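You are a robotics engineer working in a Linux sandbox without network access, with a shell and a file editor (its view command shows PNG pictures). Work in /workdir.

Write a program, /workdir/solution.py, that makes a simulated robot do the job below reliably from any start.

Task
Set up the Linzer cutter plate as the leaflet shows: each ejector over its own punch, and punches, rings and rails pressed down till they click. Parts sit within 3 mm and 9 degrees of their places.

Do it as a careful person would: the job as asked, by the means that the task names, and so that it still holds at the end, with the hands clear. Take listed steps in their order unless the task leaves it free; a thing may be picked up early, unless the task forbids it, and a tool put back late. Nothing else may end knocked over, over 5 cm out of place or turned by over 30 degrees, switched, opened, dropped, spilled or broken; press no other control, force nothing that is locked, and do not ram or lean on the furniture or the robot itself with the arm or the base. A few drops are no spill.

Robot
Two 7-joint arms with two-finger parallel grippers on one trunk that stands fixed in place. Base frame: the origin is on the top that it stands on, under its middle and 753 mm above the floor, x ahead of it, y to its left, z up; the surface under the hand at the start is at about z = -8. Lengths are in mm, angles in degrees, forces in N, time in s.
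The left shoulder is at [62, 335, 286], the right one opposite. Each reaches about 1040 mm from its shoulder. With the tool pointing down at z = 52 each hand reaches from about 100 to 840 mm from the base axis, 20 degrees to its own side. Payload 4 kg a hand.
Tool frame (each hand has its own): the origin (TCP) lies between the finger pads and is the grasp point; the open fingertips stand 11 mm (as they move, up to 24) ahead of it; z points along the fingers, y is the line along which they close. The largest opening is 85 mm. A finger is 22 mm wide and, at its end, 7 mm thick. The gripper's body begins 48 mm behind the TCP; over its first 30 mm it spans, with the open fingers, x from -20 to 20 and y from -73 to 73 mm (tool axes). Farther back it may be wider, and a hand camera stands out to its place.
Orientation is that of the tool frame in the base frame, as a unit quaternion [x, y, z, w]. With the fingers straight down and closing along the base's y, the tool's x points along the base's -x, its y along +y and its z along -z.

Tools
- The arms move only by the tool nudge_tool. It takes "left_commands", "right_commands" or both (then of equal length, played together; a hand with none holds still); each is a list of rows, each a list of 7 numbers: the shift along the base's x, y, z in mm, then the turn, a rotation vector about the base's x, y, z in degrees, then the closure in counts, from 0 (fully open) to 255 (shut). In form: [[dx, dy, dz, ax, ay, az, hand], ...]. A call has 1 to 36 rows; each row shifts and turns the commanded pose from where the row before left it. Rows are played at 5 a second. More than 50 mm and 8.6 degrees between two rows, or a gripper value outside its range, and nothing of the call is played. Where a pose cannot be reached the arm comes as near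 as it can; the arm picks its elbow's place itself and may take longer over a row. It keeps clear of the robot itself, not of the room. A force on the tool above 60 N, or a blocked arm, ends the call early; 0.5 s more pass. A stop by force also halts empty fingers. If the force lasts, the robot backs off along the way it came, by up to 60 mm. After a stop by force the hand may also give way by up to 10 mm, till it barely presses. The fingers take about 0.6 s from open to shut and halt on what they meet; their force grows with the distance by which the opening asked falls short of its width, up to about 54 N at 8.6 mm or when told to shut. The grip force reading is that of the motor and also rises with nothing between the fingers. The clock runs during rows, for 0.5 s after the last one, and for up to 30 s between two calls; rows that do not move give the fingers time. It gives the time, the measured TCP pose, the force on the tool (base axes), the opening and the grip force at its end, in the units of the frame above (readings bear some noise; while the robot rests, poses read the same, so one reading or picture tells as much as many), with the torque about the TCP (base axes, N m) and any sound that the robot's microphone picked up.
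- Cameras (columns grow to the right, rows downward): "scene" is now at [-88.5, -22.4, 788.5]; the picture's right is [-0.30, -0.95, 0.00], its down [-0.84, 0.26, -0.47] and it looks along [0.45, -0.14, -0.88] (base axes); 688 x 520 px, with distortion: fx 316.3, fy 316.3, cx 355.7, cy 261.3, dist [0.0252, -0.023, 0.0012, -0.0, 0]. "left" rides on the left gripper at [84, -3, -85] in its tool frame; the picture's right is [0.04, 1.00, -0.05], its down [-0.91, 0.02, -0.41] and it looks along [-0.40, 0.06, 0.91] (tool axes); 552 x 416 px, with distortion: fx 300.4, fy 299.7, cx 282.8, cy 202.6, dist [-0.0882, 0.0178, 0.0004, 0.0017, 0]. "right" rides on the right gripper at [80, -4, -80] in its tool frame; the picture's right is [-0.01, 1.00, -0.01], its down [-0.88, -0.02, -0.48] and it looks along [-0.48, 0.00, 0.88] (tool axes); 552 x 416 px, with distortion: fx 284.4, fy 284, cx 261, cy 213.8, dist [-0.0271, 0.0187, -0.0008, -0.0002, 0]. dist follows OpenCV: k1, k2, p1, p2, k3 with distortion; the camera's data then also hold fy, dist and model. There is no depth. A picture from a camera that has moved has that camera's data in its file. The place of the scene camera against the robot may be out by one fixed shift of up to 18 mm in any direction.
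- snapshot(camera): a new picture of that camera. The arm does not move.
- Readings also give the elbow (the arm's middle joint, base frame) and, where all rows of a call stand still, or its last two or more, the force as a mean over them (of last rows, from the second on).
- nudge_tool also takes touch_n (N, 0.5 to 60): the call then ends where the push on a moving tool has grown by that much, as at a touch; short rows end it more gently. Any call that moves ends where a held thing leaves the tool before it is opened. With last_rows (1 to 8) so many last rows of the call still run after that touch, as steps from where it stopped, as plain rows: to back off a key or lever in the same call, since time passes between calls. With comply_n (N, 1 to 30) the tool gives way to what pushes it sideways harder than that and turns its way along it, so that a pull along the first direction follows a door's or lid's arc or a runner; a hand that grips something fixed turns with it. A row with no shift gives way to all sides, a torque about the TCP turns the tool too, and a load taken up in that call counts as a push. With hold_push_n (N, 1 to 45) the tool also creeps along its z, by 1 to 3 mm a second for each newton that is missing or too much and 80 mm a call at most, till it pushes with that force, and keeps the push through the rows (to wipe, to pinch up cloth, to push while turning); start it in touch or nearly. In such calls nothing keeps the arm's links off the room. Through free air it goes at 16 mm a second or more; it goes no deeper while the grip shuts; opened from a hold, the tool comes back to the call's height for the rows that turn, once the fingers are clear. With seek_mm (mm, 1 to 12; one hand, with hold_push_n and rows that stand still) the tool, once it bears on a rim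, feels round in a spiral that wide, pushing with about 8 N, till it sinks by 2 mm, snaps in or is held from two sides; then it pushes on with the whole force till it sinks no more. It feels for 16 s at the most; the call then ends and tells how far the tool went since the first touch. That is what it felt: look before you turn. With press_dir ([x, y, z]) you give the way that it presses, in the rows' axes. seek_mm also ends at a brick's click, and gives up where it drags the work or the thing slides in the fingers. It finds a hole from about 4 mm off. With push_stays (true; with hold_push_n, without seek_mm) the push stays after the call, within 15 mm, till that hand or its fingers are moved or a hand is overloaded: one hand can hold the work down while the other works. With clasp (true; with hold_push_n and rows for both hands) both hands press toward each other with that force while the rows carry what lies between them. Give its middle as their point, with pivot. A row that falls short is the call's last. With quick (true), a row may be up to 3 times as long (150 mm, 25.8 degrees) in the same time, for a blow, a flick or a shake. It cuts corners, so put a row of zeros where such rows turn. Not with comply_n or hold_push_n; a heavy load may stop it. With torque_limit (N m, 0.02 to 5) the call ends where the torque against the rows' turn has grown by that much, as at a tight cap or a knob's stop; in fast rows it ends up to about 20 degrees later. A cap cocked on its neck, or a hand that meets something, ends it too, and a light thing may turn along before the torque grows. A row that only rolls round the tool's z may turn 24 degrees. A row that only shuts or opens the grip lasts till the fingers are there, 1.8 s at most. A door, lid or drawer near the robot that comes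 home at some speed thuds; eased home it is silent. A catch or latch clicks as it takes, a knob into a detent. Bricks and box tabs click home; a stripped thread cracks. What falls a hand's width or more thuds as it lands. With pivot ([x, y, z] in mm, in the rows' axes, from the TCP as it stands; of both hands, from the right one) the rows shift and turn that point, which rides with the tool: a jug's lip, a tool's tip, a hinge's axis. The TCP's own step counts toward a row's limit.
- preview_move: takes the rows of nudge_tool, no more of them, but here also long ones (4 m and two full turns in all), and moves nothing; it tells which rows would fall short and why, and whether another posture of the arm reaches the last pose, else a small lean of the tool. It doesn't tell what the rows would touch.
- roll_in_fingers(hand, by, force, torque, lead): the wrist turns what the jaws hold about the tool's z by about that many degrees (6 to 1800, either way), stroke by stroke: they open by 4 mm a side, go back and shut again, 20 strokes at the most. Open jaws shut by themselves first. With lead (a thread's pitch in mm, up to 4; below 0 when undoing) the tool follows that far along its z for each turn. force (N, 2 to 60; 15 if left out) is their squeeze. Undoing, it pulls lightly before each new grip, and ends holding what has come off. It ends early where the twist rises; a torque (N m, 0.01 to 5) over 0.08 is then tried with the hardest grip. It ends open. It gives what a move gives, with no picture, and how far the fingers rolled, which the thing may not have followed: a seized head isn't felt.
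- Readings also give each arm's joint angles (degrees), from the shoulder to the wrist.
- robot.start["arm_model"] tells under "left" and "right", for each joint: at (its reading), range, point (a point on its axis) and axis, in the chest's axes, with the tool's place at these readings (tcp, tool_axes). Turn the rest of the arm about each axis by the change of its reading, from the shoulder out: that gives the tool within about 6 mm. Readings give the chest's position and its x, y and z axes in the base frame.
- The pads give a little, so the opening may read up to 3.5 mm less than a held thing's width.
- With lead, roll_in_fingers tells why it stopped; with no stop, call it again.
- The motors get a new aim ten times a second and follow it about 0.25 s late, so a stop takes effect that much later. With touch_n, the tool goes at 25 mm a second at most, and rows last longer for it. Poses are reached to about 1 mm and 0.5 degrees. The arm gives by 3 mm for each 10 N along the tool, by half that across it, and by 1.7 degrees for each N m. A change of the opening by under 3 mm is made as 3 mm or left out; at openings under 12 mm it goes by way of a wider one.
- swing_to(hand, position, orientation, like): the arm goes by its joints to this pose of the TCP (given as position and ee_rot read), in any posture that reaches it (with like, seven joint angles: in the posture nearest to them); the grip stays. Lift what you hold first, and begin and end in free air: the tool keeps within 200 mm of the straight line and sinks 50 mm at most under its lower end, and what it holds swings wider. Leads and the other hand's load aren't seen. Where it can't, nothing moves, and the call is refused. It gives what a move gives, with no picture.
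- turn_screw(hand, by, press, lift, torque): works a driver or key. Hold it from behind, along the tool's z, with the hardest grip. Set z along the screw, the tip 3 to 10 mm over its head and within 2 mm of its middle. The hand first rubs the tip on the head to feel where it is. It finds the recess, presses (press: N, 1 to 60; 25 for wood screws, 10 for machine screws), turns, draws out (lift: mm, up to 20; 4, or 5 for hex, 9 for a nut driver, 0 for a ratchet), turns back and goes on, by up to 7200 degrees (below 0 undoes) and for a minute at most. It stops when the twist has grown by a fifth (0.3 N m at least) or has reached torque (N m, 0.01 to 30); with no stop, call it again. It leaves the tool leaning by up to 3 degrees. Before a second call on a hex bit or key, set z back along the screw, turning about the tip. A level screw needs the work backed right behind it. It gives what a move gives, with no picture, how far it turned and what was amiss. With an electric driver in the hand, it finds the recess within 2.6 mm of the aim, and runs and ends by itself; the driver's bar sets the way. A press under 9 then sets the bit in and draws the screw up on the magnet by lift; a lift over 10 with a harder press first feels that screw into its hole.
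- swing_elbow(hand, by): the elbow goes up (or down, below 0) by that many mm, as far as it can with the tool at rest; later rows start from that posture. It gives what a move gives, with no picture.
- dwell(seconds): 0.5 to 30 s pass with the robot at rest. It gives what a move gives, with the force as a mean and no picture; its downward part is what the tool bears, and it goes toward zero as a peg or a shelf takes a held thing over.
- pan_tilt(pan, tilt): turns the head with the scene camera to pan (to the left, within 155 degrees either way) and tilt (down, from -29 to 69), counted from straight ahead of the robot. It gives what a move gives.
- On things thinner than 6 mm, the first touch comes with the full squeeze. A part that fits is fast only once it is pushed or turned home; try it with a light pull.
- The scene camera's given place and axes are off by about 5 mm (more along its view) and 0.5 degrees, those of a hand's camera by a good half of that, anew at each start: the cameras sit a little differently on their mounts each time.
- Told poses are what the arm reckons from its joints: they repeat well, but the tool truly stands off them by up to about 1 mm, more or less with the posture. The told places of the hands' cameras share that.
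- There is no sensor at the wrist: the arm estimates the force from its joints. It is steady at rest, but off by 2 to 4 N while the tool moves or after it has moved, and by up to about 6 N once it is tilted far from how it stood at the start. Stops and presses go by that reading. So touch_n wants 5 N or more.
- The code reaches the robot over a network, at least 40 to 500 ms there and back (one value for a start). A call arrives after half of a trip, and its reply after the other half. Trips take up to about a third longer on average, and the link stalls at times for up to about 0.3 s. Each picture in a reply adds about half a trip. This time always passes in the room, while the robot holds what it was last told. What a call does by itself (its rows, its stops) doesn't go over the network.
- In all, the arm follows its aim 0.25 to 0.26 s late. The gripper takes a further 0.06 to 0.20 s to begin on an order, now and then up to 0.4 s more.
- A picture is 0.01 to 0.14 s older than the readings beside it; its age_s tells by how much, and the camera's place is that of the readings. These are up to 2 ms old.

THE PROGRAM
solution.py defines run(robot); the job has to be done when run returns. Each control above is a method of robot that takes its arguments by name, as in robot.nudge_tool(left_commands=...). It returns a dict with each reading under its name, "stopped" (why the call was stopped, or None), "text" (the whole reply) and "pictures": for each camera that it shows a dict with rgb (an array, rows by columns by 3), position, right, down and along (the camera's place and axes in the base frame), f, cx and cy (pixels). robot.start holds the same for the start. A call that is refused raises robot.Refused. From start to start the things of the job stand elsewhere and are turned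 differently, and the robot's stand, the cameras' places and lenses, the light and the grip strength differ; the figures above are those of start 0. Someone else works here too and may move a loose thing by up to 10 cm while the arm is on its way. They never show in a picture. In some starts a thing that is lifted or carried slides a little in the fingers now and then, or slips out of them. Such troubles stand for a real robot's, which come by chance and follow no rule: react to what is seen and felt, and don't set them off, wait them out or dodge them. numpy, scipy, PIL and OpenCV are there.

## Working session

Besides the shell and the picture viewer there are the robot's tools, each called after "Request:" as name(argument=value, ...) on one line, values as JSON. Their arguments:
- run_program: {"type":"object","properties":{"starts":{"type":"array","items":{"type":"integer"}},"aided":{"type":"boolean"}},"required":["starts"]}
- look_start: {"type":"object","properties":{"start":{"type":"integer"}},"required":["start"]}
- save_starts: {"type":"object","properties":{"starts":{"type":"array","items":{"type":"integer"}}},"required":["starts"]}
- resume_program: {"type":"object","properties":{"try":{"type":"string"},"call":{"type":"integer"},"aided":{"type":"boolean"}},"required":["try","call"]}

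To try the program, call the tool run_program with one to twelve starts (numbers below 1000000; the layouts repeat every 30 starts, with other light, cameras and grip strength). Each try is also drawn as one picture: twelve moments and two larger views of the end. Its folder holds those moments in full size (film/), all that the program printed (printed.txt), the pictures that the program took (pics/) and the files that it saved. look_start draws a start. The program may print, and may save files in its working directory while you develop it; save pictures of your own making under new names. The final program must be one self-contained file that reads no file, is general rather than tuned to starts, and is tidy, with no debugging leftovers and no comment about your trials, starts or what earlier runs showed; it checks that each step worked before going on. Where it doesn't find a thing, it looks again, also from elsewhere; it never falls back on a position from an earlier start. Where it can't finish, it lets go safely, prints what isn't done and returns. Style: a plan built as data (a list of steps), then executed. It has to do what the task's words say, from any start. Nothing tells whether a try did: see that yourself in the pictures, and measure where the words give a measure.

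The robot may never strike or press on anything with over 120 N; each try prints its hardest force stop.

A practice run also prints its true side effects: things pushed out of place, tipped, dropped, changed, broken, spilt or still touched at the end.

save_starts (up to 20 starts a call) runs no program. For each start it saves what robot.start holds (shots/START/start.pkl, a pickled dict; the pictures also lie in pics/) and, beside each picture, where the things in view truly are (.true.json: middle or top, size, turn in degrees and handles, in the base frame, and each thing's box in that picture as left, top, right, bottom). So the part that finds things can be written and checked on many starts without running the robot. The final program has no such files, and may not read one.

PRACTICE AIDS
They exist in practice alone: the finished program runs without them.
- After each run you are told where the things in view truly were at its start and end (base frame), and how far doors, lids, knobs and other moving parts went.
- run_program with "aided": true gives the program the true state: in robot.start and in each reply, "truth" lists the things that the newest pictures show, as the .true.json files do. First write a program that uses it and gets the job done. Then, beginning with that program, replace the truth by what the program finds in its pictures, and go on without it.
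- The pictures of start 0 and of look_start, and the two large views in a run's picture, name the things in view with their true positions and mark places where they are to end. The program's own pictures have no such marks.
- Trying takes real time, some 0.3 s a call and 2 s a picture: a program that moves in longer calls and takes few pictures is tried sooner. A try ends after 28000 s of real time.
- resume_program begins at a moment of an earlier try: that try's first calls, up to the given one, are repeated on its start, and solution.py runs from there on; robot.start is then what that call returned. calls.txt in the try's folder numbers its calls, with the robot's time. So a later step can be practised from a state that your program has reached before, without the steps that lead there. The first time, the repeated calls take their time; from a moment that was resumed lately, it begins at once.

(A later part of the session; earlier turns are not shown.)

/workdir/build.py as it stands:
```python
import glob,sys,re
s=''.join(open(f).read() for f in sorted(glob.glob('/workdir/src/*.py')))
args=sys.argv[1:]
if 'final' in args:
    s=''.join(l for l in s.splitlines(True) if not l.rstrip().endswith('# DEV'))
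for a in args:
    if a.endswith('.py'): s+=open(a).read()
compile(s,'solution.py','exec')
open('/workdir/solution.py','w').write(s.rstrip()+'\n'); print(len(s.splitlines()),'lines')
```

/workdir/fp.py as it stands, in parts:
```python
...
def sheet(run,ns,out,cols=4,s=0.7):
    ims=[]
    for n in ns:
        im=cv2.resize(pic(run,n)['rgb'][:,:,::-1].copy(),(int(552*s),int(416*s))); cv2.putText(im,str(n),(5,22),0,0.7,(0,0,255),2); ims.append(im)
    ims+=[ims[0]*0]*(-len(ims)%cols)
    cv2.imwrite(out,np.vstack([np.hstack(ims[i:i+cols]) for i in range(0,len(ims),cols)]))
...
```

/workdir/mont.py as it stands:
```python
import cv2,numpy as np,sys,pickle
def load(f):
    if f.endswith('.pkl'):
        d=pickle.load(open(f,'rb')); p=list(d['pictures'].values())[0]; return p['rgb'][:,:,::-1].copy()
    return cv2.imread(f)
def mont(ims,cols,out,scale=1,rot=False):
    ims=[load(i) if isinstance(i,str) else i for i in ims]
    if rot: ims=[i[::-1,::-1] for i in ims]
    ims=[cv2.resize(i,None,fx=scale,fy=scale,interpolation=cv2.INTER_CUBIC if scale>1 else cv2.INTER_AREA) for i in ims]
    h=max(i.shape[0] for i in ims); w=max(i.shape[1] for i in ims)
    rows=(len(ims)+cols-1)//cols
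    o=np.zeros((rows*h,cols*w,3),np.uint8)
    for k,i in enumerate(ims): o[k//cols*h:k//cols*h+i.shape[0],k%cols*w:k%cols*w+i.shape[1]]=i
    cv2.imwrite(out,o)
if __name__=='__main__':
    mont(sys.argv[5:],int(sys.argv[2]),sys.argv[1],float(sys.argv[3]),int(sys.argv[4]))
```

```bash
cd /workdir && cat src/h_world.py; ls runs/029_start681 runs/029_start681/film; ls runs/029_start681/pics | tail -5; cat runs/029_start681/printed.txt; cat dev.py fp.py
```

```text
# --------------------------------------------------------------------------- free space

# How far the free room reaches from the leaflet's middle, to its right and behind it.
LEFT_WALL, BACK_WALL, SHELF_SIDE, SHELF_FRONT = -662.0, 90.0, 750.0, -170.0
LEEWAY = 48.0  # kept by a passing hand from the leaflet, walls and shelf, whose places are known only roughly


class Space:
    """What stands on the table, and moves that keep clear of it."""

    def __init__(self, robot):
        self.robot = robot
        readings = dict(robot.start)
        self.arms = [Arm(robot, side, readings) for side in ("left", "right")]
        self.floor, self.scale = -5.0, 1.0
        self.plate = self.leaflet = None
        self.boards, self.parts, self.clutter, self.doubted = [], [], [], []
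        self.berths, self.parked = {}, {}
        post = slab(110, 110, 330, 50)
        mast = Shape([(circle(75, 12), 0, 850, False, False)], 50)
        self.posts = [Thing("arm's foot", post, pose(arm.linkage.shoulder * [1, 1, 0] - 20 * Z)) for arm in self.arms]
        self.posts.append(Thing("mast", mast, pose(-20 * Z)))

    def things(self, but=()):
        everything = [self.plate, self.leaflet, *self.boards, *self.parts, *self.posts]
        but = [*but, *(arm.held for arm in self.arms)]
        return [thing for thing in everything if thing not in but and thing and thing.pose is not None]

    def other(self, arm):
        return self.arms[arm is self.arms[0]]

    def clearance(self, points, but=(), enough=40.0):
        """The least distance from the points to any thing, the table, the walls behind and left of it, or the shelf."""
        least = min(enough, points[:, 2].min() - self.floor)
        low, high = points.min(0), points.max(0)
        for thing in self.things(but) + self.clutter:
            if norm(np.clip(thing.middle, low, high) - thing.middle) < thing.shape.radius + enough:
                local = apply(inverse(thing.pose), points)
                least = min(least, thing.shape.distance(local).min())
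        return min(least, self.wall_clearance(points)) if self.leaflet else least

    def wall_clearance(self, points):
        right = self.leaflet.pose[:3, 0]
        beside, behind = [right, np.cross(Z, right)] @ (points - self.leaflet.middle).T
        left_wall = min(LEFT_WALL, (self.arms[0].linkage.shoulder - self.leaflet.middle) @ right - 55)
        to_shelf = np.maximum(SHELF_SIDE - beside, SHELF_FRONT - behind)
        return min(beside.min() - left_wall, BACK_WALL - behind.max(), to_shelf.min())

    def hand_clearance(self, arm, tool, gap=None, but=()):
        return self.clearance(apply(tool, arm.skin if gap is None else gripper_skin(round(gap))), but)

    def crowding(self, arm, path):
        """How much of the leeway the path lacks. Toward its ends it needs only as much as they have."""
        skins, places = [apply(tool, arm.skin) for tool in path], np.array(path)[:, :3, 3]
        room = np.array([min(self.leaflet.shape.distance(apply(inverse(self.leaflet.pose), skin)).min(),
                             self.wall_clearance(skin)) for skin in skins])
        from_ends = np.min([room[end] + 0.2 * norm(places - places[end]) for end in (0, -1)], axis=0)
        return max(0.0, (np.clip(from_ends, LEEWAY / 2, LEEWAY) - room).max())

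    def limb_clearance(self, arm, postures, but):
        return self.clearance(arm.linkage.spine(np.atleast_2d(postures)).reshape(-1, 3), but, 70) - 48

    def limbs_clear(self, arm, postures):
        """Whether the arm keeps off the room and the other arm on its way through these postures."""
        other, postures = self.other(arm), np.vstack([arm.posture, postures])
        apart = arm.linkage.apart(postures, other.linkage.spine(other.posture[None], True)[0])
        return (apart.min() > min(140, apart[0] - 8, apart[-1] - 8) and self.limb_clearance(arm, postures, self.posts)
                > min(8.0, self.limb_clearance(arm, postures[[0, -1]], self.posts) - 4))

    def best_posture(self, arm, goal, near=None, margin=8):
        """The most comfortable posture for the goal and its cost, or (None, inf)."""
        postures = arm.linkage.postures(goal)
        if len(postures):
            costs = arm.linkage.strain(postures)
            if near is not None:
                costs += abs(postures - near).max(1) / 90 + 4 * (postures[:, 5] * near[5] < -300)
            if self.other(arm) in self.parked:
                costs += np.maximum(0, 215 - arm.linkage.apart(postures, self.parked[self.other(arm)])) ** 2 / 300
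            for k in np.argsort(costs):
                if self.limb_clearance(arm, postures[k], self.posts[:2]) > margin:
                    return postures[k], costs[k]
        return None, np.inf

    def reach(self, arm, first, last, near=None):
        """The best posture for the first pose, and the cost of going on straight from there to the last."""
        posture, cost = self.best_posture(arm, first, near, 15)
        if posture is not None:
            for bent in arm.linkage.follow(posture[None], last):
                if self.limb_clearance(arm, bent, self.posts[:2]) > 10:
                    return posture, cost + max(0, 12 - arm.linkage.room(bent).min()) ** 2 / 8
        return None, np.inf

    def route(self, arm, goal, posture):
        """A low, roomy way: straight up, across, and straight down. Gives the poses and postures across."""
        start, least, best = arm.tool, np.inf, None
        margin = min(14.0, self.hand_clearance(arm, start) + 6, self.hand_clearance(arm, goal) + 6)
        for rise, bulge in sorted(grid((0, 25, 50, 85, 130, 190), (0, 60, -60, 130, -130)), key=lambda way: abs(way).sum()):
            if rise + abs(bulge) >= least:
                break
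            level = min(start[2, 3], goal[2, 3]) + rise
            (up, first), (over, last) = (arm.linkage.raised(q, end, max(level - end[2, 3], rise / 3))
                                         for q, end in ((arm.posture, start), (posture, goal)))
            sweep = arm.linkage.sweep(first, last, bulge)
            path = arm.linkage.tools(sweep)
            path[0], path[-1] = up, over
            needed = margin
            if rise + abs(bulge) > 100:
                needed = max(5.0, min(margin, self.hand_clearance(arm, up) - 3, self.hand_clearance(arm, over) - 3))
            if self.limbs_clear(arm, sweep) and all(self.hand_clearance(arm, tool) > needed for tool in path):
                cost = rise + abs(bulge) + self.crowding(arm, path) ** 2 / 3
                if cost < least:
                    least, best = cost, (path, sweep)
            if rise in (50, 190) and not bulge: _LOG[rise] = ("limbs", self.limbs_clear(arm, sweep), round(self.limb_clearance(arm, sweep, self.posts)), "margin", round(needed), [round(self.hand_clearance(arm, tool)) for tool in path[::3]])  # DEV
        if not best: log("blocked", arm.side, start[:3, 3].round(), goal[:3, 3].round(), arm.posture.round(), posture.round(), _LOG[50], _LOG[190])  # DEV
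        if not best:
            raise Blocked(f"the {arm.side} hand has no clear way")
        return best

    def park(self, arm):
        """Takes the hand up and as far out to its own side as there is room, unless it is there."""
        if arm not in self.berths:
            for bearing in np.arange(70, -31, -10) * arm.outward:
                spot = arm.linkage.shoulder[:2] + polar(360, bearing)
                self.berths[arm] = pose([*spot, self.floor + 220], turn(Z * (bearing + 180)) @ DOWN)
                if self.hand_clearance(arm, self.berths[arm], 85) > 35:
                    break
        if arm.miss(self.berths[arm])[0] > 60:
            self.travel(arm, self.berths[arm], alone=False)
        self.parked[arm] = arm.linkage.spine(arm.posture[None], True)[0]

    def travel(self, arm, goal, alone=True):
        """Takes the hand through free air to the goal; the other hand first makes way if it is to be alone.

        Where there is no direct way, the arm draws in, and if need be turns its wrist over there.
        """
        if alone:
            self.park(self.other(arm))
        posture, _ = self.best_posture(arm, goal, arm.posture)
        if posture is None:
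            raise Trouble(f"the {arm.side} hand cannot reach there")
        for roll, bend, twist in (arm.posture[4:], posture[4:]):
            try:
                return self.go(arm, goal, posture)
            except Blocked:
                log("detour")  # DEV
                for lean, swing in grid((12, -5, -20), (20, 0, 45)):
                    drawn_in = np.array([swing * arm.outward, lean, 0, 107 - lean / 3, roll, np.copysign(60, bend), twist])
                    stop = arm.linkage.tools(drawn_in[None])[0]
                    if self.hand_clearance(arm, stop) > 38:
                        break
                self.go(arm, stop, drawn_in)
        return self.go(arm, goal, posture)

    def go(self, arm, goal, posture):
        """Leads the tool along its route if the arm then ends in about that posture; else drives the joints."""
        arm.aim = arm.tool
        path, sweep = self.route(arm, goal, posture)
        led = arm.linkage.trace(arm.posture, path + [goal])
        if (led is not None and led[-1, 5] * posture[5] > -300 and self.limbs_clear(arm, led)
                and np.diff(arm.linkage.strain(np.array([posture, led[-1]]))) < 3 and arm.can_follow(path + [goal])):
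            stopped = arm.move(*path, goal)
            log("travel", arm.side, goal[:3, 3], len(path), posture.round(), (arm.posture - posture).round(), abs(arm.posture - led[-1]).max().round())  # DEV
        else:
            log("travel by joints", arm.side, goal[:3, 3], len(path), arm.posture.round(), posture.round(), None if led is None else (led[-1].round(), self.limbs_clear(arm, led)))  # DEV
            stopped = arm.move(path[0])
            for k in np.linspace(0, len(path) - 1, len(path) // 10 + 2).astype(int)[1:]:
                stopped = stopped or arm.swing(path[k], sweep[k])
            stopped = stopped or arm.move(goal)
        if stopped or arm.miss(goal)[0] > 5 or arm.miss(goal)[1] > 2.5:
            arm.aim = arm.tool
            raise Trouble(f"the {arm.side} hand did not get there")


runs/029_start681:
calls.txt
film
film.png
pics
printed.txt
solution.py

runs/029_start681/film:
00_0s.png
01_39s.png
02_121s.png
03_186s.png
04_307s.png
05_426s.png
06_654s.png
07_909s.png
08_1121s.png
09_1309s.png
10_1636s.png
11_1851s.png
993_right.png
996_right.json
996_right.png
999_right.json
999_right.png
Trying again: what seemed the star punch is the heart punch.
Trying again: the diamond punch slipped out.
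Trying again: the ring does not click there.
Trying again: the ring does not click there.
Trying again: neither hand can get at the rail.
Trying again: neither hand can get at the rail.
Trying again: neither hand can get at the rail.
Trying again: neither hand can get at the rail.
Trying again: neither hand can get at the rail.
Trying again: neither hand can get at the rail.
Trying again: neither hand can get at the rail.
Trying again: neither hand can get at the rail.
Trying again: neither hand can get at the rail.
Trying again: neither hand can get at the rail.
Trying again: neither hand can get at the rail.
Trying again: neither hand can get at the rail.
Trying again: the rail is nowhere to be seen.
Trying again: neither hand can get at the rail.
Trying again: neither hand can get at the rail.
Trying again: neither hand can get at the rail.
Not done: rail on a pair of pins.
import os
os.environ['OMP_NUM_THREADS']=os.environ['OPENBLAS_NUM_THREADS']='1'
OFFLINE=1
import pickle,glob,sys,time
for _f in sorted(glob.glob('/workdir/src/*.py')): exec(compile(open(_f).read(),_f,'exec'))
from mont import mont
np.set_printoptions(precision=2,suppress=True,linewidth=170)
def draw(view,items,centre=None,half=60,scale=4):
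    im=view.rgb[:,:,::-1].copy(); im[view.free==0]=im[view.free==0]//2+np.uint8([40,0,0])
    o=np.zeros(2)
    if centre is not None:
        o=view.project(np.array(centre,float)).round()-half
        im=cv2.warpAffine(im,np.c_[np.eye(2),-o],(2*half,2*half))
    im=cv2.resize(im,None,fx=scale,fy=scale,interpolation=cv2.INTER_CUBIC)
    for k,(sh,at) in enumerate(items):
        i,px,n,l=view.edges(sh,at)
        for p in ((px-o+.5)*scale-.5).round().astype(int):
            if abs(p).max()<1e4: cv2.circle(im,(int(p[0]),int(p[1])),1 if scale>2 else 0,[(0,255,0),(255,0,255),(0,255,255),(255,255,0)][k%4],-1)
    return im
def qpose(p,q): return pose(p,Rotation.from_quat(q).as_matrix())
import json
class R: pass
def load(run,cls=None):
    L=pickle.load(open(glob.glob(f'/workdir/runs/{run}/log.pkl')[-1],'rb')); r=R(); r.start=L['start']; w=globals().get('Fitter',Planner)(r)
    A={a.side:a for a in w.arms}
    vs=[View(v['pic'],A[v['hand']].mount,v['tool'],v['gap']) for v in L['views']]
    for v,d in zip(vs,L['views']): v.hand=d['hand']; v.tag=d['tag']
    return w,vs,L
def truth(s):
    out={}
    for f in glob.glob(f'/workdir/shots/{s}/pics/*.true.json'):
        for t in json.load(open(f))['things']: out[(t['name'],tuple(t['centre']))]=t
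    return list(out.values())
def state(f):
    r=R(); w=dev_load(sorted(glob.glob('/workdir/runs/'+f))[-1],r); return w
def views_of(run):
    L=pickle.load(open(glob.glob(f'/workdir/runs/{run}/log.pkl')[-1],'rb')); M=dict(zip(('left','right'),L['mounts']))
    class Lazy:
        def __getitem__(s,k): v=L['views'][k]; return View(v['pic'],M[v['hand']],v['tool'],v['gap'])
    return Lazy(),L
exec(open('/workdir/dev.py').read())
def pic(run,n):
    f=glob.glob(f'/workdir/runs/{run}/pics/{n:03d}_*.png')[-1]; p=json.load(open(f[:-3]+'json')); p['rgb']=cv2.imread(f)[:,:,::-1]; return p
def sheet(run,ns,out,cols=4,s=0.7):
    ims=[]
    for n in ns:
        im=cv2.resize(pic(run,n)['rgb'][:,:,::-1].copy(),(int(552*s),int(416*s))); cv2.putText(im,str(n),(5,22),0,0.7,(0,0,255),2); ims.append(im)
    ims+=[ims[0]*0]*(-len(ims)%cols)
    cv2.imwrite(out,np.vstack([np.hstack(ims[i:i+cols]) for i in range(0,len(ims),cols)]))
if __name__=='__main__':
    sheet('027_start370',[221,229,233,252,272,282,285,288,301,307,311,315],'v/a.png')
    sheet('027_start587',[112,116,119,128,138,142,145,159,172,175,179,194,197,201,204,207,211,219,227,231,234,237,264,268],'v/b.png',6,0.55)
```

View /workdir/runs/029_start681/film.png

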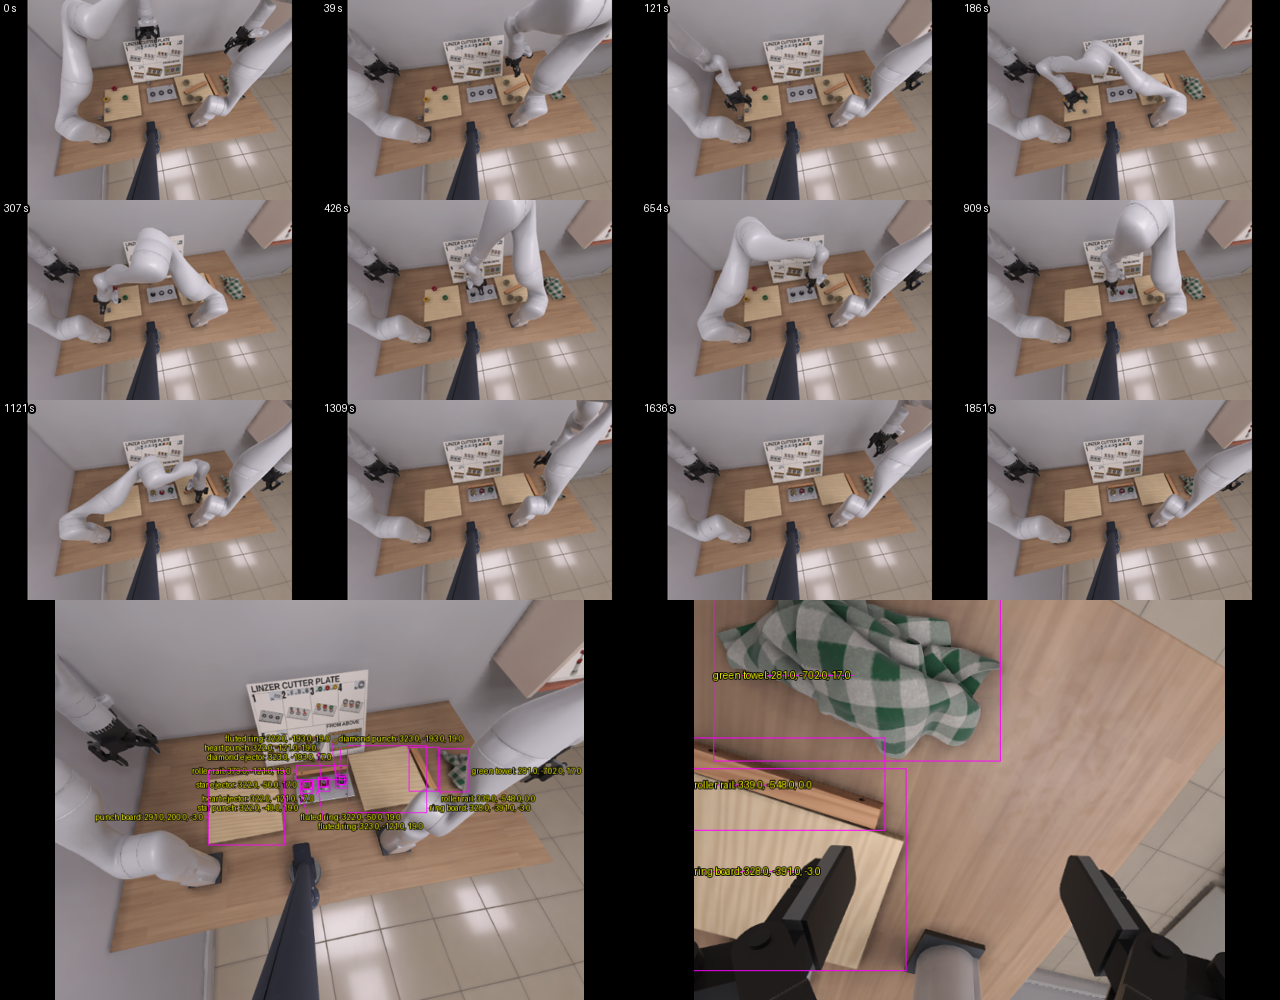

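```bash
cd /workdir && ls runs/029_start681/pics | grep png | sort -n | tr '\n' ' ' | sed 's/.png//g'; echo; tail -3 runs/029_start681/calls.txt; cat src/g_arm.py
```

```text
000_left 000_right 000_scene 001_scene 008_right 014_right 018_right 021_right 024_right 028_right 031_right 038_left 041_left 046_left 051_left 054_left 057_left 061_left 066_left 069_left 073_left 077_left 084_right 093_right 104_right 107_right 111_right 127_right 137_right 144_right 147_right 156_right 166_right 170_right 188_right 192_right 195_right 209_right 219_right 222_right 226_right 236_right 245_right 249_right 252_right 261_right 268_right 272_right 275_right 296_left 300_left 303_left 311_left 321_left 324_left 327_left 343_left 346_left 349_left 353_left 356_left 361_left 372_left 386_left 389_left 392_left 401_left 408_left 413_left 431_left 435_left 438_left 446_left 456_left 460_left 463_left 466_left 474_left 487_left 490_left 493_left 496_left 504_left 517_left 522_right 525_right 528_right 539_right 551_right 572_right 575_right 578_right 586_right 596_right 622_left 625_left 628_left 636_left 647_left 667_left 673_left 677_left 687_left 697_left 713_left 716_left 719_left 728_left 738_left 757_right 760_right 763_right 775_right 788_left 800_left 822_right 825_right 828_right 831_right 834_right 837_right 840_right 844_right 847_right 850_right 853_right 856_right 859_right 862_right 865_right 868_right 871_right 874_right 878_right 881_right 884_right 887_right 890_right 893_right 900_right 903_right 906_right 910_right 913_right 916_right 919_right 922_right 925_right 928_right 931_right 934_right 939_left 942_left 945_left 948_left 951_left 957_right 960_right 963_right 966_right 969_right 976_left 979_left 982_left 985_left 988_left 993_right 996_right 999_right 1002_right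 1005_right 1013_left 1016_left 1019_left 1022_left 1025_left 1046_right 1049_right 1052_right 1055_right 1058_right 1062_left 1065_left 1068_left 1071_left 1074_left 1079_right 1082_right 1085_right 1088_right 1091_right 1094_right 1097_right 1100_right 1103_right 1107_right 1110_right 1113_right 1116_right 1119_right 
1059 1842.7 s snapshot
1060 1845.2 s preview_move
1061 1850.5 s nudge_tool
# --------------------------------------------------------------------------- arms

JOINT_GIVE = np.array([0.065] * 4 + [0.2] * 3)  # degrees by which each joint yields to 1 N m
TOOL_GIVE = 0.27  # mm by which the tool yields on top of that to 1 N along it


class Trouble(Exception):
    """A step went wrong in a way that a fresh look and a new attempt may mend."""


class Lost(Trouble):
    """The part at hand is not where it was thought to be."""


class Blocked(Trouble):
    """The hand has no clear way from where it is."""


class Slack(Trouble):
    """The part stands in the seat, but the seat does not take hold of it."""


class Linkage:
    """An arm's kinematics, from the model that the robot tells."""

    def __init__(self, model, chest):
        self.points, self.axes = np.array(model["point"]) + chest, unit(model["axis"])
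        self.tcp, self.tool = np.array(model["tcp"]) + chest, np.array(model["tool_axes"]).T
        self.low, self.high = np.array(model["range"]).T
        self.tcp, self.tool, self.points, self.axes = (v[0] for v in self.forward(-np.array([model["at"]])))
        self.shoulder = np.r_[self.points[0, :2], self.points[1, 2]]
        self.upper, self.fore, self.hand = np.diff([*self.points[1::2, 2], self.tcp[2]])

    def forward(self, postures):
        """TCP positions, tool axes, joint points and joint axes for rows of joint angles."""
        rotation, shift, points, axes = np.tile(np.eye(3), (len(postures), 1, 1)), 0.0, [], []
        for point, axis, angles in zip(self.points, self.axes, np.transpose(postures)):
            points.append(rotation @ point + shift)
            axes.append(rotation @ axis)
            rotation = rotation @ turn(angles[:, None] * axis)
            shift = points[-1] - rotation @ point
        return rotation @ self.tcp + shift, rotation @ self.tool, np.stack(points, 1), np.stack(axes, 1)

    def tools(self, postures):
        return [pose(*pair) for pair in zip(*self.forward(postures)[:2])]

    def follow(self, postures, goal, rounds=7):
        """Bends each posture by the least that reaches the goal; keeps those within the joints' ranges."""
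        for _ in range(rounds):
            tcp, tool, points, axes = self.forward(postures)
            error = np.c_[(goal[:3, 3] - tcp) / 300, np.radians(turn_vector(goal[:3, :3] @ tool.transpose(0, 2, 1)))]
            rates = np.concatenate([np.cross(axes, tcp[:, None] - points) / 300, axes], axis=2)
            step = rates @ np.linalg.solve(rates.transpose(0, 2, 1) @ rates + 1e-4 * np.eye(6), error[..., None])
            postures = postures + np.clip(np.degrees(step[..., 0]), -20, 20)
        return postures[(abs(error).max(1) < 0.004) & (self.room(postures).min(1) > 1.5)]

    def trace(self, posture, path):
        """The postures that the arm takes when its tool is led along the path; None if a joint runs out."""
        postures = [posture[None]]
        for tool in path:
            postures.append(self.follow(postures[-1], tool, 4))
            if not len(postures[-1]):
                return None
        return np.vstack(postures)

    def raised(self, posture, tool, rise):
        """The tool pose and posture after as much of the rise as is in reach."""
        for share in (1, 0.6, 0.3):
            top = shifted(tool, Z * rise * share)
            for bent in self.follow(posture[None], top):
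                if self.room(bent)[3] > 12:
                    return top, bent
        return tool, posture

    def sweep(self, first, last, bulge):
        """Postures, a row apart, in which the wrist turns evenly while the TCP goes round the shoulder.

        The bulge takes the TCP farther from the shoulder in the middle of its way.
        """
        ends = self.forward(np.array([first, last]))[0] - self.shoulder

        def postures(count):
            radius, bearing, height = np.linspace(*np.c_[norm(ends[:, :2]), heading(ends.T), ends[:, 2]], count).T
            radius = radius + bulge * np.sin(np.linspace(0, np.pi, count))
            line, rows = np.c_[polar(radius, bearing), height] + self.shoulder, np.linspace(first, last, count)
            for _ in range(8):
                tcp, _, points, axes = self.forward(rows)
                rates = np.cross(axes, tcp[:, None] - points)[:, :4]
                step = rates @ np.linalg.solve(rates.transpose(0, 2, 1) @ rates + 3000 * np.eye(3), (line - tcp)[..., None])
                rows[:, :4] = np.clip(rows[:, :4] + np.degrees(step[..., 0]), self.low[:4] + 3, self.high[:4] - 3)
            return rows

        tcp, tool = self.forward(postures(40))[:2]
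        turning = norm(turn_vector(tool[1:] @ tool[:-1].transpose(0, 2, 1))).max() / 8.2
        return postures(int(39 * max(turning, norm(np.diff(tcp, axis=0)).max() / 40)) + 2)

    def pressing(self, posture, tool, force):
        """The pose to aim at so that the yielding arm stays at the tool pose and pushes straight down."""
        tcp, _, points, axes = (v[0] for v in self.forward(posture[None]))
        levers = np.cross(axes, tcp - points)
        bends = -JOINT_GIVE * force * levers[:, 2] / 1000
        return pose(tool[:3, 3] + np.radians(bends) @ levers - TOOL_GIVE * force * Z, turn(bends @ axes) @ tool[:3, :3])

    def room(self, postures):
        return np.minimum(postures - self.low, self.high - postures)

    def to_wrist(self, tool):
        return tool[:3, 3] - self.hand * tool[:3, 2] - self.shoulder

    def spans(self, tool):
        """Whether the wrist is neither too near the shoulder nor too far from it in this pose."""
        return 225 < norm(self.to_wrist(tool)) < self.upper + self.fore - 8

    def postures(self, goal):
        """Postures that reach the goal, with the elbow swung to several sides."""
        if not self.spans(goal):
            return np.empty((0, 7))
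        reach = self.to_wrist(goal)
        span, way = norm(reach), unit(reach)
        along = (span ** 2 + self.upper ** 2 - self.fore ** 2) / (2 * span)
        up = unit(Z - way * way[2])
        swings = polar(np.sqrt(self.upper ** 2 - along ** 2), np.repeat([-45, -30, -15, 0, 15, 30, 45], 4))
        elbows = way * along + swings @ [up, np.cross(way, up)]
        flips = [np.resize([1, 1, -1, -1], len(elbows)), 1, np.resize([1, -1], len(elbows))]
        frame, angles = np.tile(np.eye(3), (len(elbows), 1, 1)), []
        for limb, flip in zip([elbows, reach - elbows, goal[None, :3, 2]], flips):
            local = (unit(limb)[:, None] @ frame)[:, 0]
            angles += [heading(local.T * flip), flip * angle_between(local, Z)]
            frame = frame @ turn(angles[-2][:, None] * Z) @ turn(angles[-1][:, None] * Y)
        angles.append(heading((frame.transpose(0, 2, 1) @ goal[:3, :3] @ self.tool.T)[:, :, 0].T))
        return self.follow(np.transpose(angles) * np.sign(self.axes.sum(1)), goal, 4)

    def strain(self, postures):
        """Grows as postures near the joints' ends, straighten the wrist or swing the elbow aside."""
        axes = self.forward(postures)[3]
        cramped = (np.maximum(0, [30, 20, 30, 8, 30, 20, 40] - self.room(postures)) ** 2).sum(1) / 60
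        return (cramped + 10 * axes[:, 3, 2] ** 2 + np.maximum(0, 18 - abs(postures[:, 5])) / 3
                + (postures[:, [0, 2, 4]] ** 2).sum(1) / 100 ** 2)

    def spine(self, postures, whole=False):
        """Points along the middle of the upper arm, forearm and wrist; the whole has the shoulder and hand, too."""
        tcp, _, points, _ = self.forward(postures)
        if whole:
            points = np.concatenate([points, (0.3 * points[:, -1] + 0.7 * tcp)[:, None]], axis=1)
        return np.concatenate([points[:, 2 - whole:], (points[:, 1:-1] + points[:, 2:]) / 2], axis=1)

    def apart(self, postures, points):
        """How near the arm's middle comes to the points in each posture."""
        return norm(self.spine(postures, True)[:, :, None] - points).min((1, 2))


class Arm:
    """One arm with its gripper and camera."""

    def __init__(self, robot, side, readings):
        self.robot, self.side, self.readings = robot, side, readings
        self.outward = 1 if side == "left" else -1
        self.linkage = Linkage(robot.start["arm_model"][side], np.array(robot.start["chest position"]))
        self.mount, self.aim, self.closure = np.eye(4), self.tool, 0.0
        self.held = self.hold = self.first_hold = None
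        self.clicks = self.pops = 0
        self.told_camera = inverse(self.tool) @ View(robot.start["pictures"][side], self.mount).told

    def reading(self, name):
        return np.array(self.readings[f"{self.side}_{name}"], float)

    @property
    def tool(self):
        return pose(self.reading("position"), Rotation.from_quat(self.reading("ee_rot")).as_matrix())

    @property
    def posture(self):
        return self.reading("joint angles")

    @property
    def gap(self):
        return float(self.reading("finger_gap"))

    @property
    def load(self):
        """The held part, where it is now."""
        return Thing(self.held.name, self.held.shape, self.tool @ self.hold)

    @property
    def skin(self):
        """Points on the gripper and on what it holds, in the tool frame."""
        points = gripper_skin(round(self.gap))
        return np.vstack([points, apply(self.hold, self.held.sketch.points)]) if self.held else points

    def unload(self):
        self.held.pose, self.held = self.load.pose, None

    def heed(self, reply):
        """Takes in a reply's readings and sounds, and makes sure that a held part is still held."""
        self.readings.update(reply)
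        sounds = " ".join(re.findall("heard:.*", reply["text"]))
        self.clicks += len(re.findall("snap|click", sounds))
        self.pops += sounds.count("pop")
        if self.held and (self.gap < 8 or "left the tool" in reply["text"]):
            name, self.aim = self.held.name, self.tool
            self.unload()
            raise Lost(f"the {name} slipped out")
        return reply

    def look(self):
        picture = self.heed(self.robot.snapshot(camera=self.side))["pictures"][self.side]
        keep_view(self, picture)  # DEV
        return View(picture, self.mount, self.tool, self.gap)

    def looking_at(self, target, distance, bearing, slant):
        """The tool pose that puts the camera at this bearing from the target and this far off the vertical."""
        camera = self.told_camera @ self.mount
        ray = camera[:3, :3] @ unit([0, -0.2, 1])
        lean = np.degrees(np.arctan2(-ray[0], ray[2])) - slant
        rotation = turn(Z * (bearing + 180)) @ turn(Y * lean) @ DOWN
        return pose(target - rotation @ (camera[:3, 3] + distance * ray), rotation)

    def rows(self, path, stride=45.0):
        rows = []
        for a, b in zip([self.aim] + path, path):
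            step = np.r_[b[:3, 3] - a[:3, 3], turn_vector(b[:3, :3] @ a[:3, :3].T)]
            count = int(max(1, np.ceil(norm(step[:3]) / stride), np.ceil(norm(step[3:]) / 8.4)))
            rows += [[*map(float, step / count), self.closure]] * count
        return rows

    def play(self, rows, **options):
        return self.heed(self.robot.nudge_tool(**{f"{self.side}_commands": rows}, **options))

    def can_follow(self, path):
        rows = self.rows(path)
        while len(rows) > 36:
            pairs = [np.array(rows[i:i + 2]) for i in range(0, len(rows), 2)]
            rows = [[*map(float, pair[:, :6].sum(0)), self.closure] for pair in pairs]
        reply = self.robot.preview_move(**{f"{self.side}_commands": rows})
        if "fall short" in reply["text"]: log("preview", reply["text"][:200])  # DEV
        return "fall short" not in reply["text"]

    def move(self, *path, stride=45.0, **options):
        """Moves along straight lines through the poses. Gives the reason if it was stopped."""
        rows = self.rows(list(path), stride)
        for first in range(0, len(rows), 36):
            reply = self.play(rows[first:first + 36], **options)
            if reply["stopped"]:
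                self.aim = self.tool
                if "left the tool" in reply["text"] and len(path) == 1:
                    return self.move(*path, stride=stride, **options)
                return reply["stopped"]
        self.aim = path[-1]
        return None

    def shift(self, by, **options):
        return self.move(shifted(self.aim, by), **options)

    def settle(self, goal, within=0.25):
        """Moves to the goal and takes out what the joints' friction leaves of the way."""
        self.move(goal, stride=10)
        for _ in range(4):
            shift, twist = goal[:3, 3] - self.tool[:3, 3], goal[:3, :3] @ self.tool[:3, :3].T
            if norm(shift[:2]) < within and norm(turn_vector(twist)) < 1.2 * within or norm(shift) > 5:
                break
            self.move(pose(self.aim[:3, 3] + 0.9 * shift, twist @ self.aim[:3, :3]))

    def seek(self):
        """Feels round under a light push till the held part sinks into its seat."""
        self.play([[0.0] * 6 + [self.closure]] * 5, hold_push_n=9, press_dir=[0, 0, -1], seek_mm=2.5)
        self.aim = shifted(self.tool, -Z * TOOL_GIVE * max(0.0, self.reading("force")[2]))
        self.move(self.tool)

    def press(self, most):
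        """Builds up a straight downward push till something clicks or the fingers slip, and takes it off again.

        Tells whether it got through all its steps.
        """
        start, posture, clicks, force = self.tool, self.posture, self.clicks, 0.0
        for wanted in (14, 23, 31, 37, most - 4, most, most):
            force += wanted - self.reading("force")[2]
            drift = (self.tool - start)[:3, 3] * [1, 1, 0]
            stopped = self.move(self.linkage.pressing(posture, shifted(start, -drift), min(force, wanted + 20)), stride=4)
            log("  press", wanted, round(force), "F", self.reading("force"), "drift", (self.tool - start)[:3, 3], self.gap, self.clicks > clicks)  # DEV
            ended = stopped or self.clicks > clicks or self.miss(start)[0] > 3.0
            if ended:
                break
        self.move(start, stride=8)
        return not ended

    def swing(self, goal, posture):
        try:
            reply = self.robot.swing_to(hand=self.side, position=goal[:3, 3].tolist(), like=posture.tolist(),
                                        orientation=Rotation.from_matrix(goal[:3, :3]).as_quat().tolist())
        except self.robot.Refused as refusal:
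            log("refused", refusal)  # DEV
            raise Blocked(f"the {self.side} arm cannot get there") from refusal
        stopped = self.heed(reply)["stopped"]
        self.aim = self.tool if stopped else goal
        return stopped

    def set_gap(self, gap):
        self.closure = 255.0 if gap <= 0 else closure_for(gap)
        self.play([[0.0] * 6 + [self.closure]])

    def miss(self, goal):
        """How far the tool is from the goal: mm, degrees."""
        return norm(goal[:3, 3] - self.tool[:3, 3]), norm(turn_vector(goal[:3, :3] @ self.tool[:3, :3].T))
```

```bash
cd /workdir && cat > /tmp/s.py <<'E'
__name__='x'
exec(open('/workdir/fp.py').read())
sheet('029_start681',[28,31,822,825,828,831],'v/a.png',3,1.0)
E
python3 /tmp/s.py; echo '{"skip":[0,1,2,3,4,5,6,7,8]}' > cfg.json; cp solution.py final_v2.py; python3 build.py; cat src/c_parts.py | sed -n 100,187p
```

```text
2106 lines


BODY_BOXES = [[[-38, -38, -145], [38, 38, -70]],    # palm
              [[38, -28, -122], [112, 28, -72]],    # hand camera
              [[-46, -50, -205], [80, 50, -145]]]   # wrist


def pad_model(gap):
    """The two finger pads as a shape, and its pose in the tool frame."""
    arc = polar(5.3, np.linspace(0, 90, 5)) + [5.7, -5.3]
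    outline = np.vstack([[11, -35], arc, arc[::-1] * [-1, 1], [-11, -35]])
    pads = Shape([(outline, gap / 2, gap / 2 + 6.4, False, False),
                  (outline, -gap / 2 - 6.4, -gap / 2, False, False)], 1.0)
    x, y, z = pads.points.T
    rubber = (x > 10.99) & (abs(z) < gap / 2 + 0.01)
    z[rubber] += 1.15 * np.sign(z[rubber])
    pads.length[y < -33] = 0
    return pads, pose(Z * fingertip(gap), turn(90 * X))


@lru_cache(maxsize=None)
def gripper_skin(gap):
    """Points on the gripper's surface in the tool frame, for an opening in whole mm."""
    spacings = [5, 8, 14, 18, 30] * 2 + [35] * 3
    points = np.vstack([box_skin(box, s) for box, s in zip([*finger_boxes(gap), *np.array(BODY_BOXES)], spacings)])
    pads, tips = pad_model(gap)
    rounded, limit = apply(tips, pads.points[pads.along[:, 2] == 0]), fingertip(gap) - 3
    return np.vstack([points[points[:, 2] < limit], rounded[rounded[:, 2] > limit]])


class Thing:
    """A body on the table; its pose is None while its place is unknown."""

    def __init__(self, name, shape, at=None):
        self.name, self.shape, self.pose = name, shape, at

    @property
    def middle(self):
        return apply(self.pose, self.shape.middle)


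class Part(Thing):
    """A part of the kit.

    `entry` is how far above its seat it first meets its guide. If it stops higher than `proud`, it has caught on a rim.
    """

    def __init__(self, kind, figure_name, scale):
        super().__init__(f"{figure_name} {kind}".strip(), part_shape(kind, figure_name, scale, 2.0))
        self.kind, self.figure, self.seated = kind, figure_name, False
        self.moves = self.mishaps = 0
        self.sketch = part_shape(kind, figure_name, scale, 4.5)
        self.detail = hollow_punch(figure_name, scale) if kind == "punch" else self.shape
        self.entry = scale * {"punch": BOSS, "ejector": TALL - BOSS, "ring": BOSS + 15, "rail": 14}[kind]
        self.proud = 6.0 if kind == "rail" else 3.4
        self.fold = FIGURES[figure_name][2] if figure_name else {"ring": 12, "rail": 2}[kind]
        self.flip = turned(np.eye(4), turn(180 * Y), self.shape.corners.mean(0) * Z)
        self.symmetries = [pose(rotation=turn(Z * 360 * k / self.fold)) for k in range(self.fold)]

    @property
    def tilt(self):
        return angle_between(self.pose[:3, 2], Z)

    def flats(self):
        """The directions across it in which flat pads hold it steady."""
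        hull = self.shape.outline[ConvexHull(self.shape.outline).vertices]
        lengths = norm(np.roll(hull, -1, 0) - hull)
        angles = heading(side_normals(hull)[lengths > 0.4 * lengths.max()].T)
        return [np.r_[way, 0] for way in polar(1, np.unique((angles % 180).round(1) % 180))]

    def squeeze(self, across):
        """Its width in this direction, and the middle between the places where the pads would touch."""
        reach = self.shape.corners @ across
        ends = [self.shape.corners[abs(reach - end) < 0.2] for end in (reach.min(), reach.max())]
        along = np.cross(across, Z)
        spans = np.sort([[(end @ along).min(), (end @ along).max()] for end in ends], axis=None)
        middle = self.shape.middle + along * spans[1:3].mean()
        return np.ptp(reach), middle + across * ((reach.min() + reach.max()) / 2 - middle @ across)

    def attitudes(self):
        """The ways it may lie on a level top."""
        if self.kind == "rail":
            return [turn(Z * a) @ turn(X * roll) for a, roll in grid(range(0, 180, 2), [0, 90])]
        spins = turn(np.outer(np.arange(0, 360 / self.fold, 15), Z))
        lying = [turn(Z * a) @ turn(X * 90) @ spin for a in range(0, 180, 15) for spin in spins]
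        return [*spins, *(lying if self.kind == "punch" or self.kind == "ring" and self.mishaps else [])]
```

View /workdir/v/a.png

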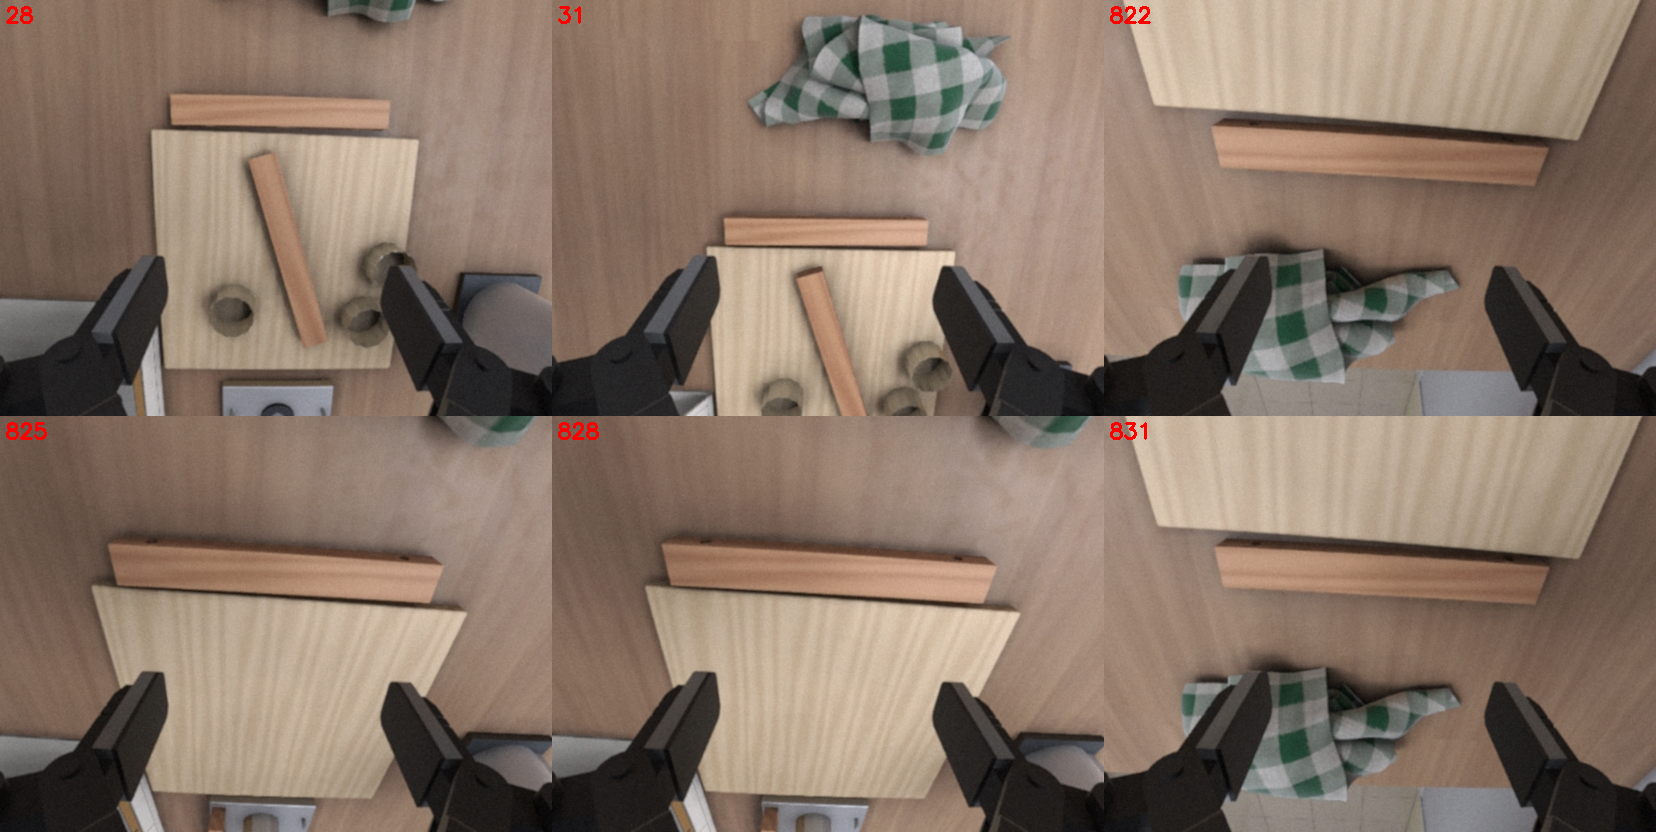

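Request:
run_program(starts=[681])

```text
start 681: the program ran to its end; ended at 1508 s after 911 calls; force stops 0; side effects: none; picture: runs/030_start681/film.png
truly, at the start (base frame, mm): star ejector middle [327.0, 320.0, 10.0], turned -63.0 degrees; heart ejector middle [420.0, 261.0, 10.0], turned 89.0 degrees; diamond ejector middle [321.0, 177.0, 10.0], turned -123.0 degrees; star punch middle [191.0, 360.0, 1.0], turned -2.0 degrees; fluted ring middle [234.0, -332.0, 17.0], turned 153.0 degrees; heart punch middle [232.0, 307.0, 14.0], turned -82.0 degrees; fluted ring middle [215.0, -396.0, 17.0], turned -106.0 degrees; diamond punch middle [435.0, -25.0, 1.0], turned 77.0 degrees; fluted ring middle [380.0, -341.0, 17.0], turned -15.0 degrees; roller rail middle [322.0, -404.0, 11.0], turned -71.0 degrees; roller rail middle [339.0, -548.0, 0.0], turned 2.0 degrees; cutter plate leaflet middle [564.0, -110.0, 130.0], turned -88.0 degrees; green towel middle [281.0, -702.0, 17.0], its own corners [[316.0, -660.0, -5.0], [178.0, -747.0, 19.0], [299.0, -643.0, -7.0], [427.0, -674.0, -4.0]], 16% lying open; ring board middle [328.0, -391.0, -3.0], turned -88.0 degrees; cutter plate middle [321.0, -116.0, 5.0], turned -88.0 degrees
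truly, at the end (base frame, mm): star ejector middle [327.0, 320.0, 10.0], turned -63.0 degrees; heart ejector middle [420.0, 261.0, 10.0], turned 89.0 degrees; diamond ejector middle [321.0, 177.0, 10.0], turned -123.0 degrees; star punch middle [191.0, 360.0, 1.0], turned -2.0 degrees; fluted ring middle [234.0, -332.0, 17.0], turned 153.0 degrees; heart punch middle [232.0, 307.0, 14.0], turned -82.0 degrees; fluted ring middle [215.0, -396.0, 17.0], turned -106.0 degrees; diamond punch middle [435.0, -25.0, 1.0], turned 77.0 degrees; fluted ring middle [380.0, -341.0, 17.0], turned -15.0 degrees; roller rail middle [377.0, -115.0, 19.0], turned -88.0 degrees; roller rail middle [339.0, -548.0, 0.0], turned 2.0 degrees; green towel middle [281.0, -702.0, 17.0], its own corners [[316.0, -660.0, -5.0], [178.0, -747.0, 19.0], [299.0, -643.0, -7.0], [427.0, -674.0, -4.0]], 16% lying open; punch board middle [291.0, 200.0, -3.0], turned -88.0 degrees; ring board middle [328.0, -391.0, -3.0], turned -88.0 degrees
Trying again: neither hand can get at the rail.
Trying again: neither hand can get at the rail.
Trying again: neither hand can get at the rail.
Trying again: neither hand can get at the rail.
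Trying again: neither hand can get at the rail.
Trying again: neither hand can get at the rail.
Trying again: neither hand can get at the rail.
Trying again: neither hand can get at the rail.
Trying again: neither hand can get at the rail.
Trying again: the left hand did not get there.
Trying again: the rail is not where it was.
Trying again: the left hand did not get there.
Trying again: the left hand did not get there.
Trying again: the left hand did not get there.
Trying again: the left hand did not get there.
Trying again: the left hand did not get there.
NOT DONE rail
done 10
```

```bash
cd /workdir && ls runs/030_start681; grep -n "=====\|TROUBLE" runs/030_start681/log.txt | tail -22; awk '/===== rail/{n++} n==2' runs/030_start681/log.txt | cut -c1-260 | head -30
```

```text
calls.txt
film
film.png
log.pkl
log.txt
pics
printed.txt
solution.py
state0051.pkl
state0107.pkl
state0899.pkl
state0911.pkl
37:[160 v14] ===== diamond ejector over its punch call 51
38:[160 v14] ===== ring round an ejector call 51
39:[160 v14] ===== ring round an ejector call 51
40:[160 v14] ===== ring round an ejector call 51
41:[160 v14] ===== rail on a pair of pins call 51
77:[270 v20] ===== rail on a pair of pins call 107
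82:[292 v22] TROUBLE neither hand can get at the rail
86:[302 v24] TROUBLE neither hand can get at the rail
90:[315 v26] TROUBLE neither hand can get at the rail
98:[347 v31] TROUBLE neither hand can get at the rail
102:[358 v33] TROUBLE neither hand can get at the rail
106:[372 v35] TROUBLE neither hand can get at the rail
114:[398 v40] TROUBLE neither hand can get at the rail
118:[412 v42] TROUBLE neither hand can get at the rail
122:[423 v44] TROUBLE neither hand can get at the rail
160:[605 v71] TROUBLE the left hand did not get there
191:[777 v93] TROUBLE the rail is not where it was
229:[956 v120] TROUBLE the left hand did not get there
264:[1113 v144] TROUBLE the left hand did not get there
299:[1273 v168] TROUBLE the left hand did not get there
333:[1434 v192] TROUBLE the left hand did not get there
368:[1603 v216] TROUBLE the left hand did not get there
[270 v20] ===== rail on a pair of pins call 107
[281 v20] travel left [398.39 453.13 215.  ] 20 [-20.  13.   0. 110.  -0.  57.   0.] [11. -0. 13.  0. -3.  0.  4.] 1.0
[285 v20] travel right [ 338.01 -555.59  116.3 ] 22 [-35.  21.   0. 123.  10.  32. 119.] [ 0. -0.  0. -0.  0. -0. -0.] 1.0
[289 v21] travel right [ 341.17 -540.37  116.3 ] 24 [-41.  25.   0. 116.  -7.  44. -41.] [ 31.   4.  43.   1. -24.   6.  25.] 0.0
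[291 v22] inspect rail right {'rail': (0.68, 2.66)} moved [-0.12  0.48 -0.61] [0.71, 0.68]
[292 v22] TROUBLE neither hand can get at the rail
[295 v22] travel right [ 341.06 -539.89  115.7 ] 2 [-41.  25.   0. 116.  -7.  44. -41.] [ 31.   4.  43.   1. -24.   6.  26.] 0.0
[300 v23] travel right [ 337.89 -555.1   115.7 ] 24 [-35.  21.   0. 123.  10.  32. 119.] [ 1.  0.  1.  0. -0. -0.  1.] 0.0
[301 v24] inspect rail right {'rail': (0.68, 2.63)} moved [ 0.13  0.28 -0.08] [0.69, 0.69]
[302 v24] TROUBLE neither hand can get at the rail
[309 v24] travel right [ 341.19 -539.9   115.61] 24 [-41.  25.   0. 116.  -7.  44. -41.] [ 32.   4.  44.   1. -25.   6.  26.] 0.0
[313 v25] travel right [ 338.04 -555.12  115.61] 24 [-35.  21.   0. 123.  10.  32. 119.] [ 0. -0.  0.  0. -0. -1. -0.] 1.0
[315 v26] inspect rail right {'rail': (0.69, 2.67)} moved [-0.   -0.25  0.07] [0.69, 0.69]
[315 v26] TROUBLE neither hand can get at the rail
[321 v26] travel right [ 335.84 -554.22  172.43] 32 [ -41.   16.    0.  116.   -3.   47. -114.] [ 50.  10.  67.   2. -29.   8.  32.] 1.0
[325 v27] travel right [ 347.33 -547.34  172.43] 16 [-37.  19.   0. 112.  -0.  52.  -1.] [ 26.   2.  34.   1. -13.   2.  15.] 0.0
[328 v28] travel right [ 335.63 -540.83  172.43] 16 [-36.  15.   0. 117.   3.  47. 116.] [ 7.  0.  9. -0. -4.  0.  4.] 1.0
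[333 v29] assign rail [ 339. -547.    0.] 0.68 2.5 []
[340 v29] travel right [ 340.96 -539.54  116.07] 22 [-41.  25.   0. 116.  -7.  44. -41.] [ 33.   5.  45.   1. -25.   7.  27.] 0.0
[344 v30] travel right [ 337.74 -554.74  116.07] 24 [-35.  21.   0. 123.  10.  32. 119.] [ 1. -0.  1.  0. -1. -0.  1.] 1.0
[346 v31] inspect rail right {'rail': (0.67, 2.64)} moved [-0.   -0.34 -0.68] [0.63, 0.74]
[347 v31] TROUBLE neither hand can get at the rail
[351 v31] travel right [ 337.76 -555.09  115.39] 2 [-35.  21.   0. 123.  10.  32. 119.] [ 1. -0.  1.  0. -1.  0.  1.] 0.0
[355 v32] travel right [ 340.93 -539.88  115.39] 24 [-41.  25.   0. 116.  -7.  44. -41.] [ 32.   5.  44.   1. -25.   7.  26.] 1.0
[357 v33] inspect rail right {'rail': (0.68, 2.65)} moved [0.09 0.14 0.04] [0.72, 0.65]
[358 v33] TROUBLE neither hand can get at the rail
[364 v33] travel right [ 337.85 -554.95  115.43] 24 [-35.  21.   0. 123.  10.  32. 119.] [ 1. -0.  2.  0. -2. -0.  2.] 0.0
[369 v34] travel right [ 341.02 -539.74  115.43] 24 [-41.  25.   0. 116.  -7.  44. -41.] [ 33.   5.  45.   1. -25.   7.  27.] 1.0
[371 v35] inspect rail right {'rail': (0.69, 2.64)} moved [-0.13  0.01  0.16] [0.69, 0.69]
[372 v35] TROUBLE neither hand can get at the rail
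```

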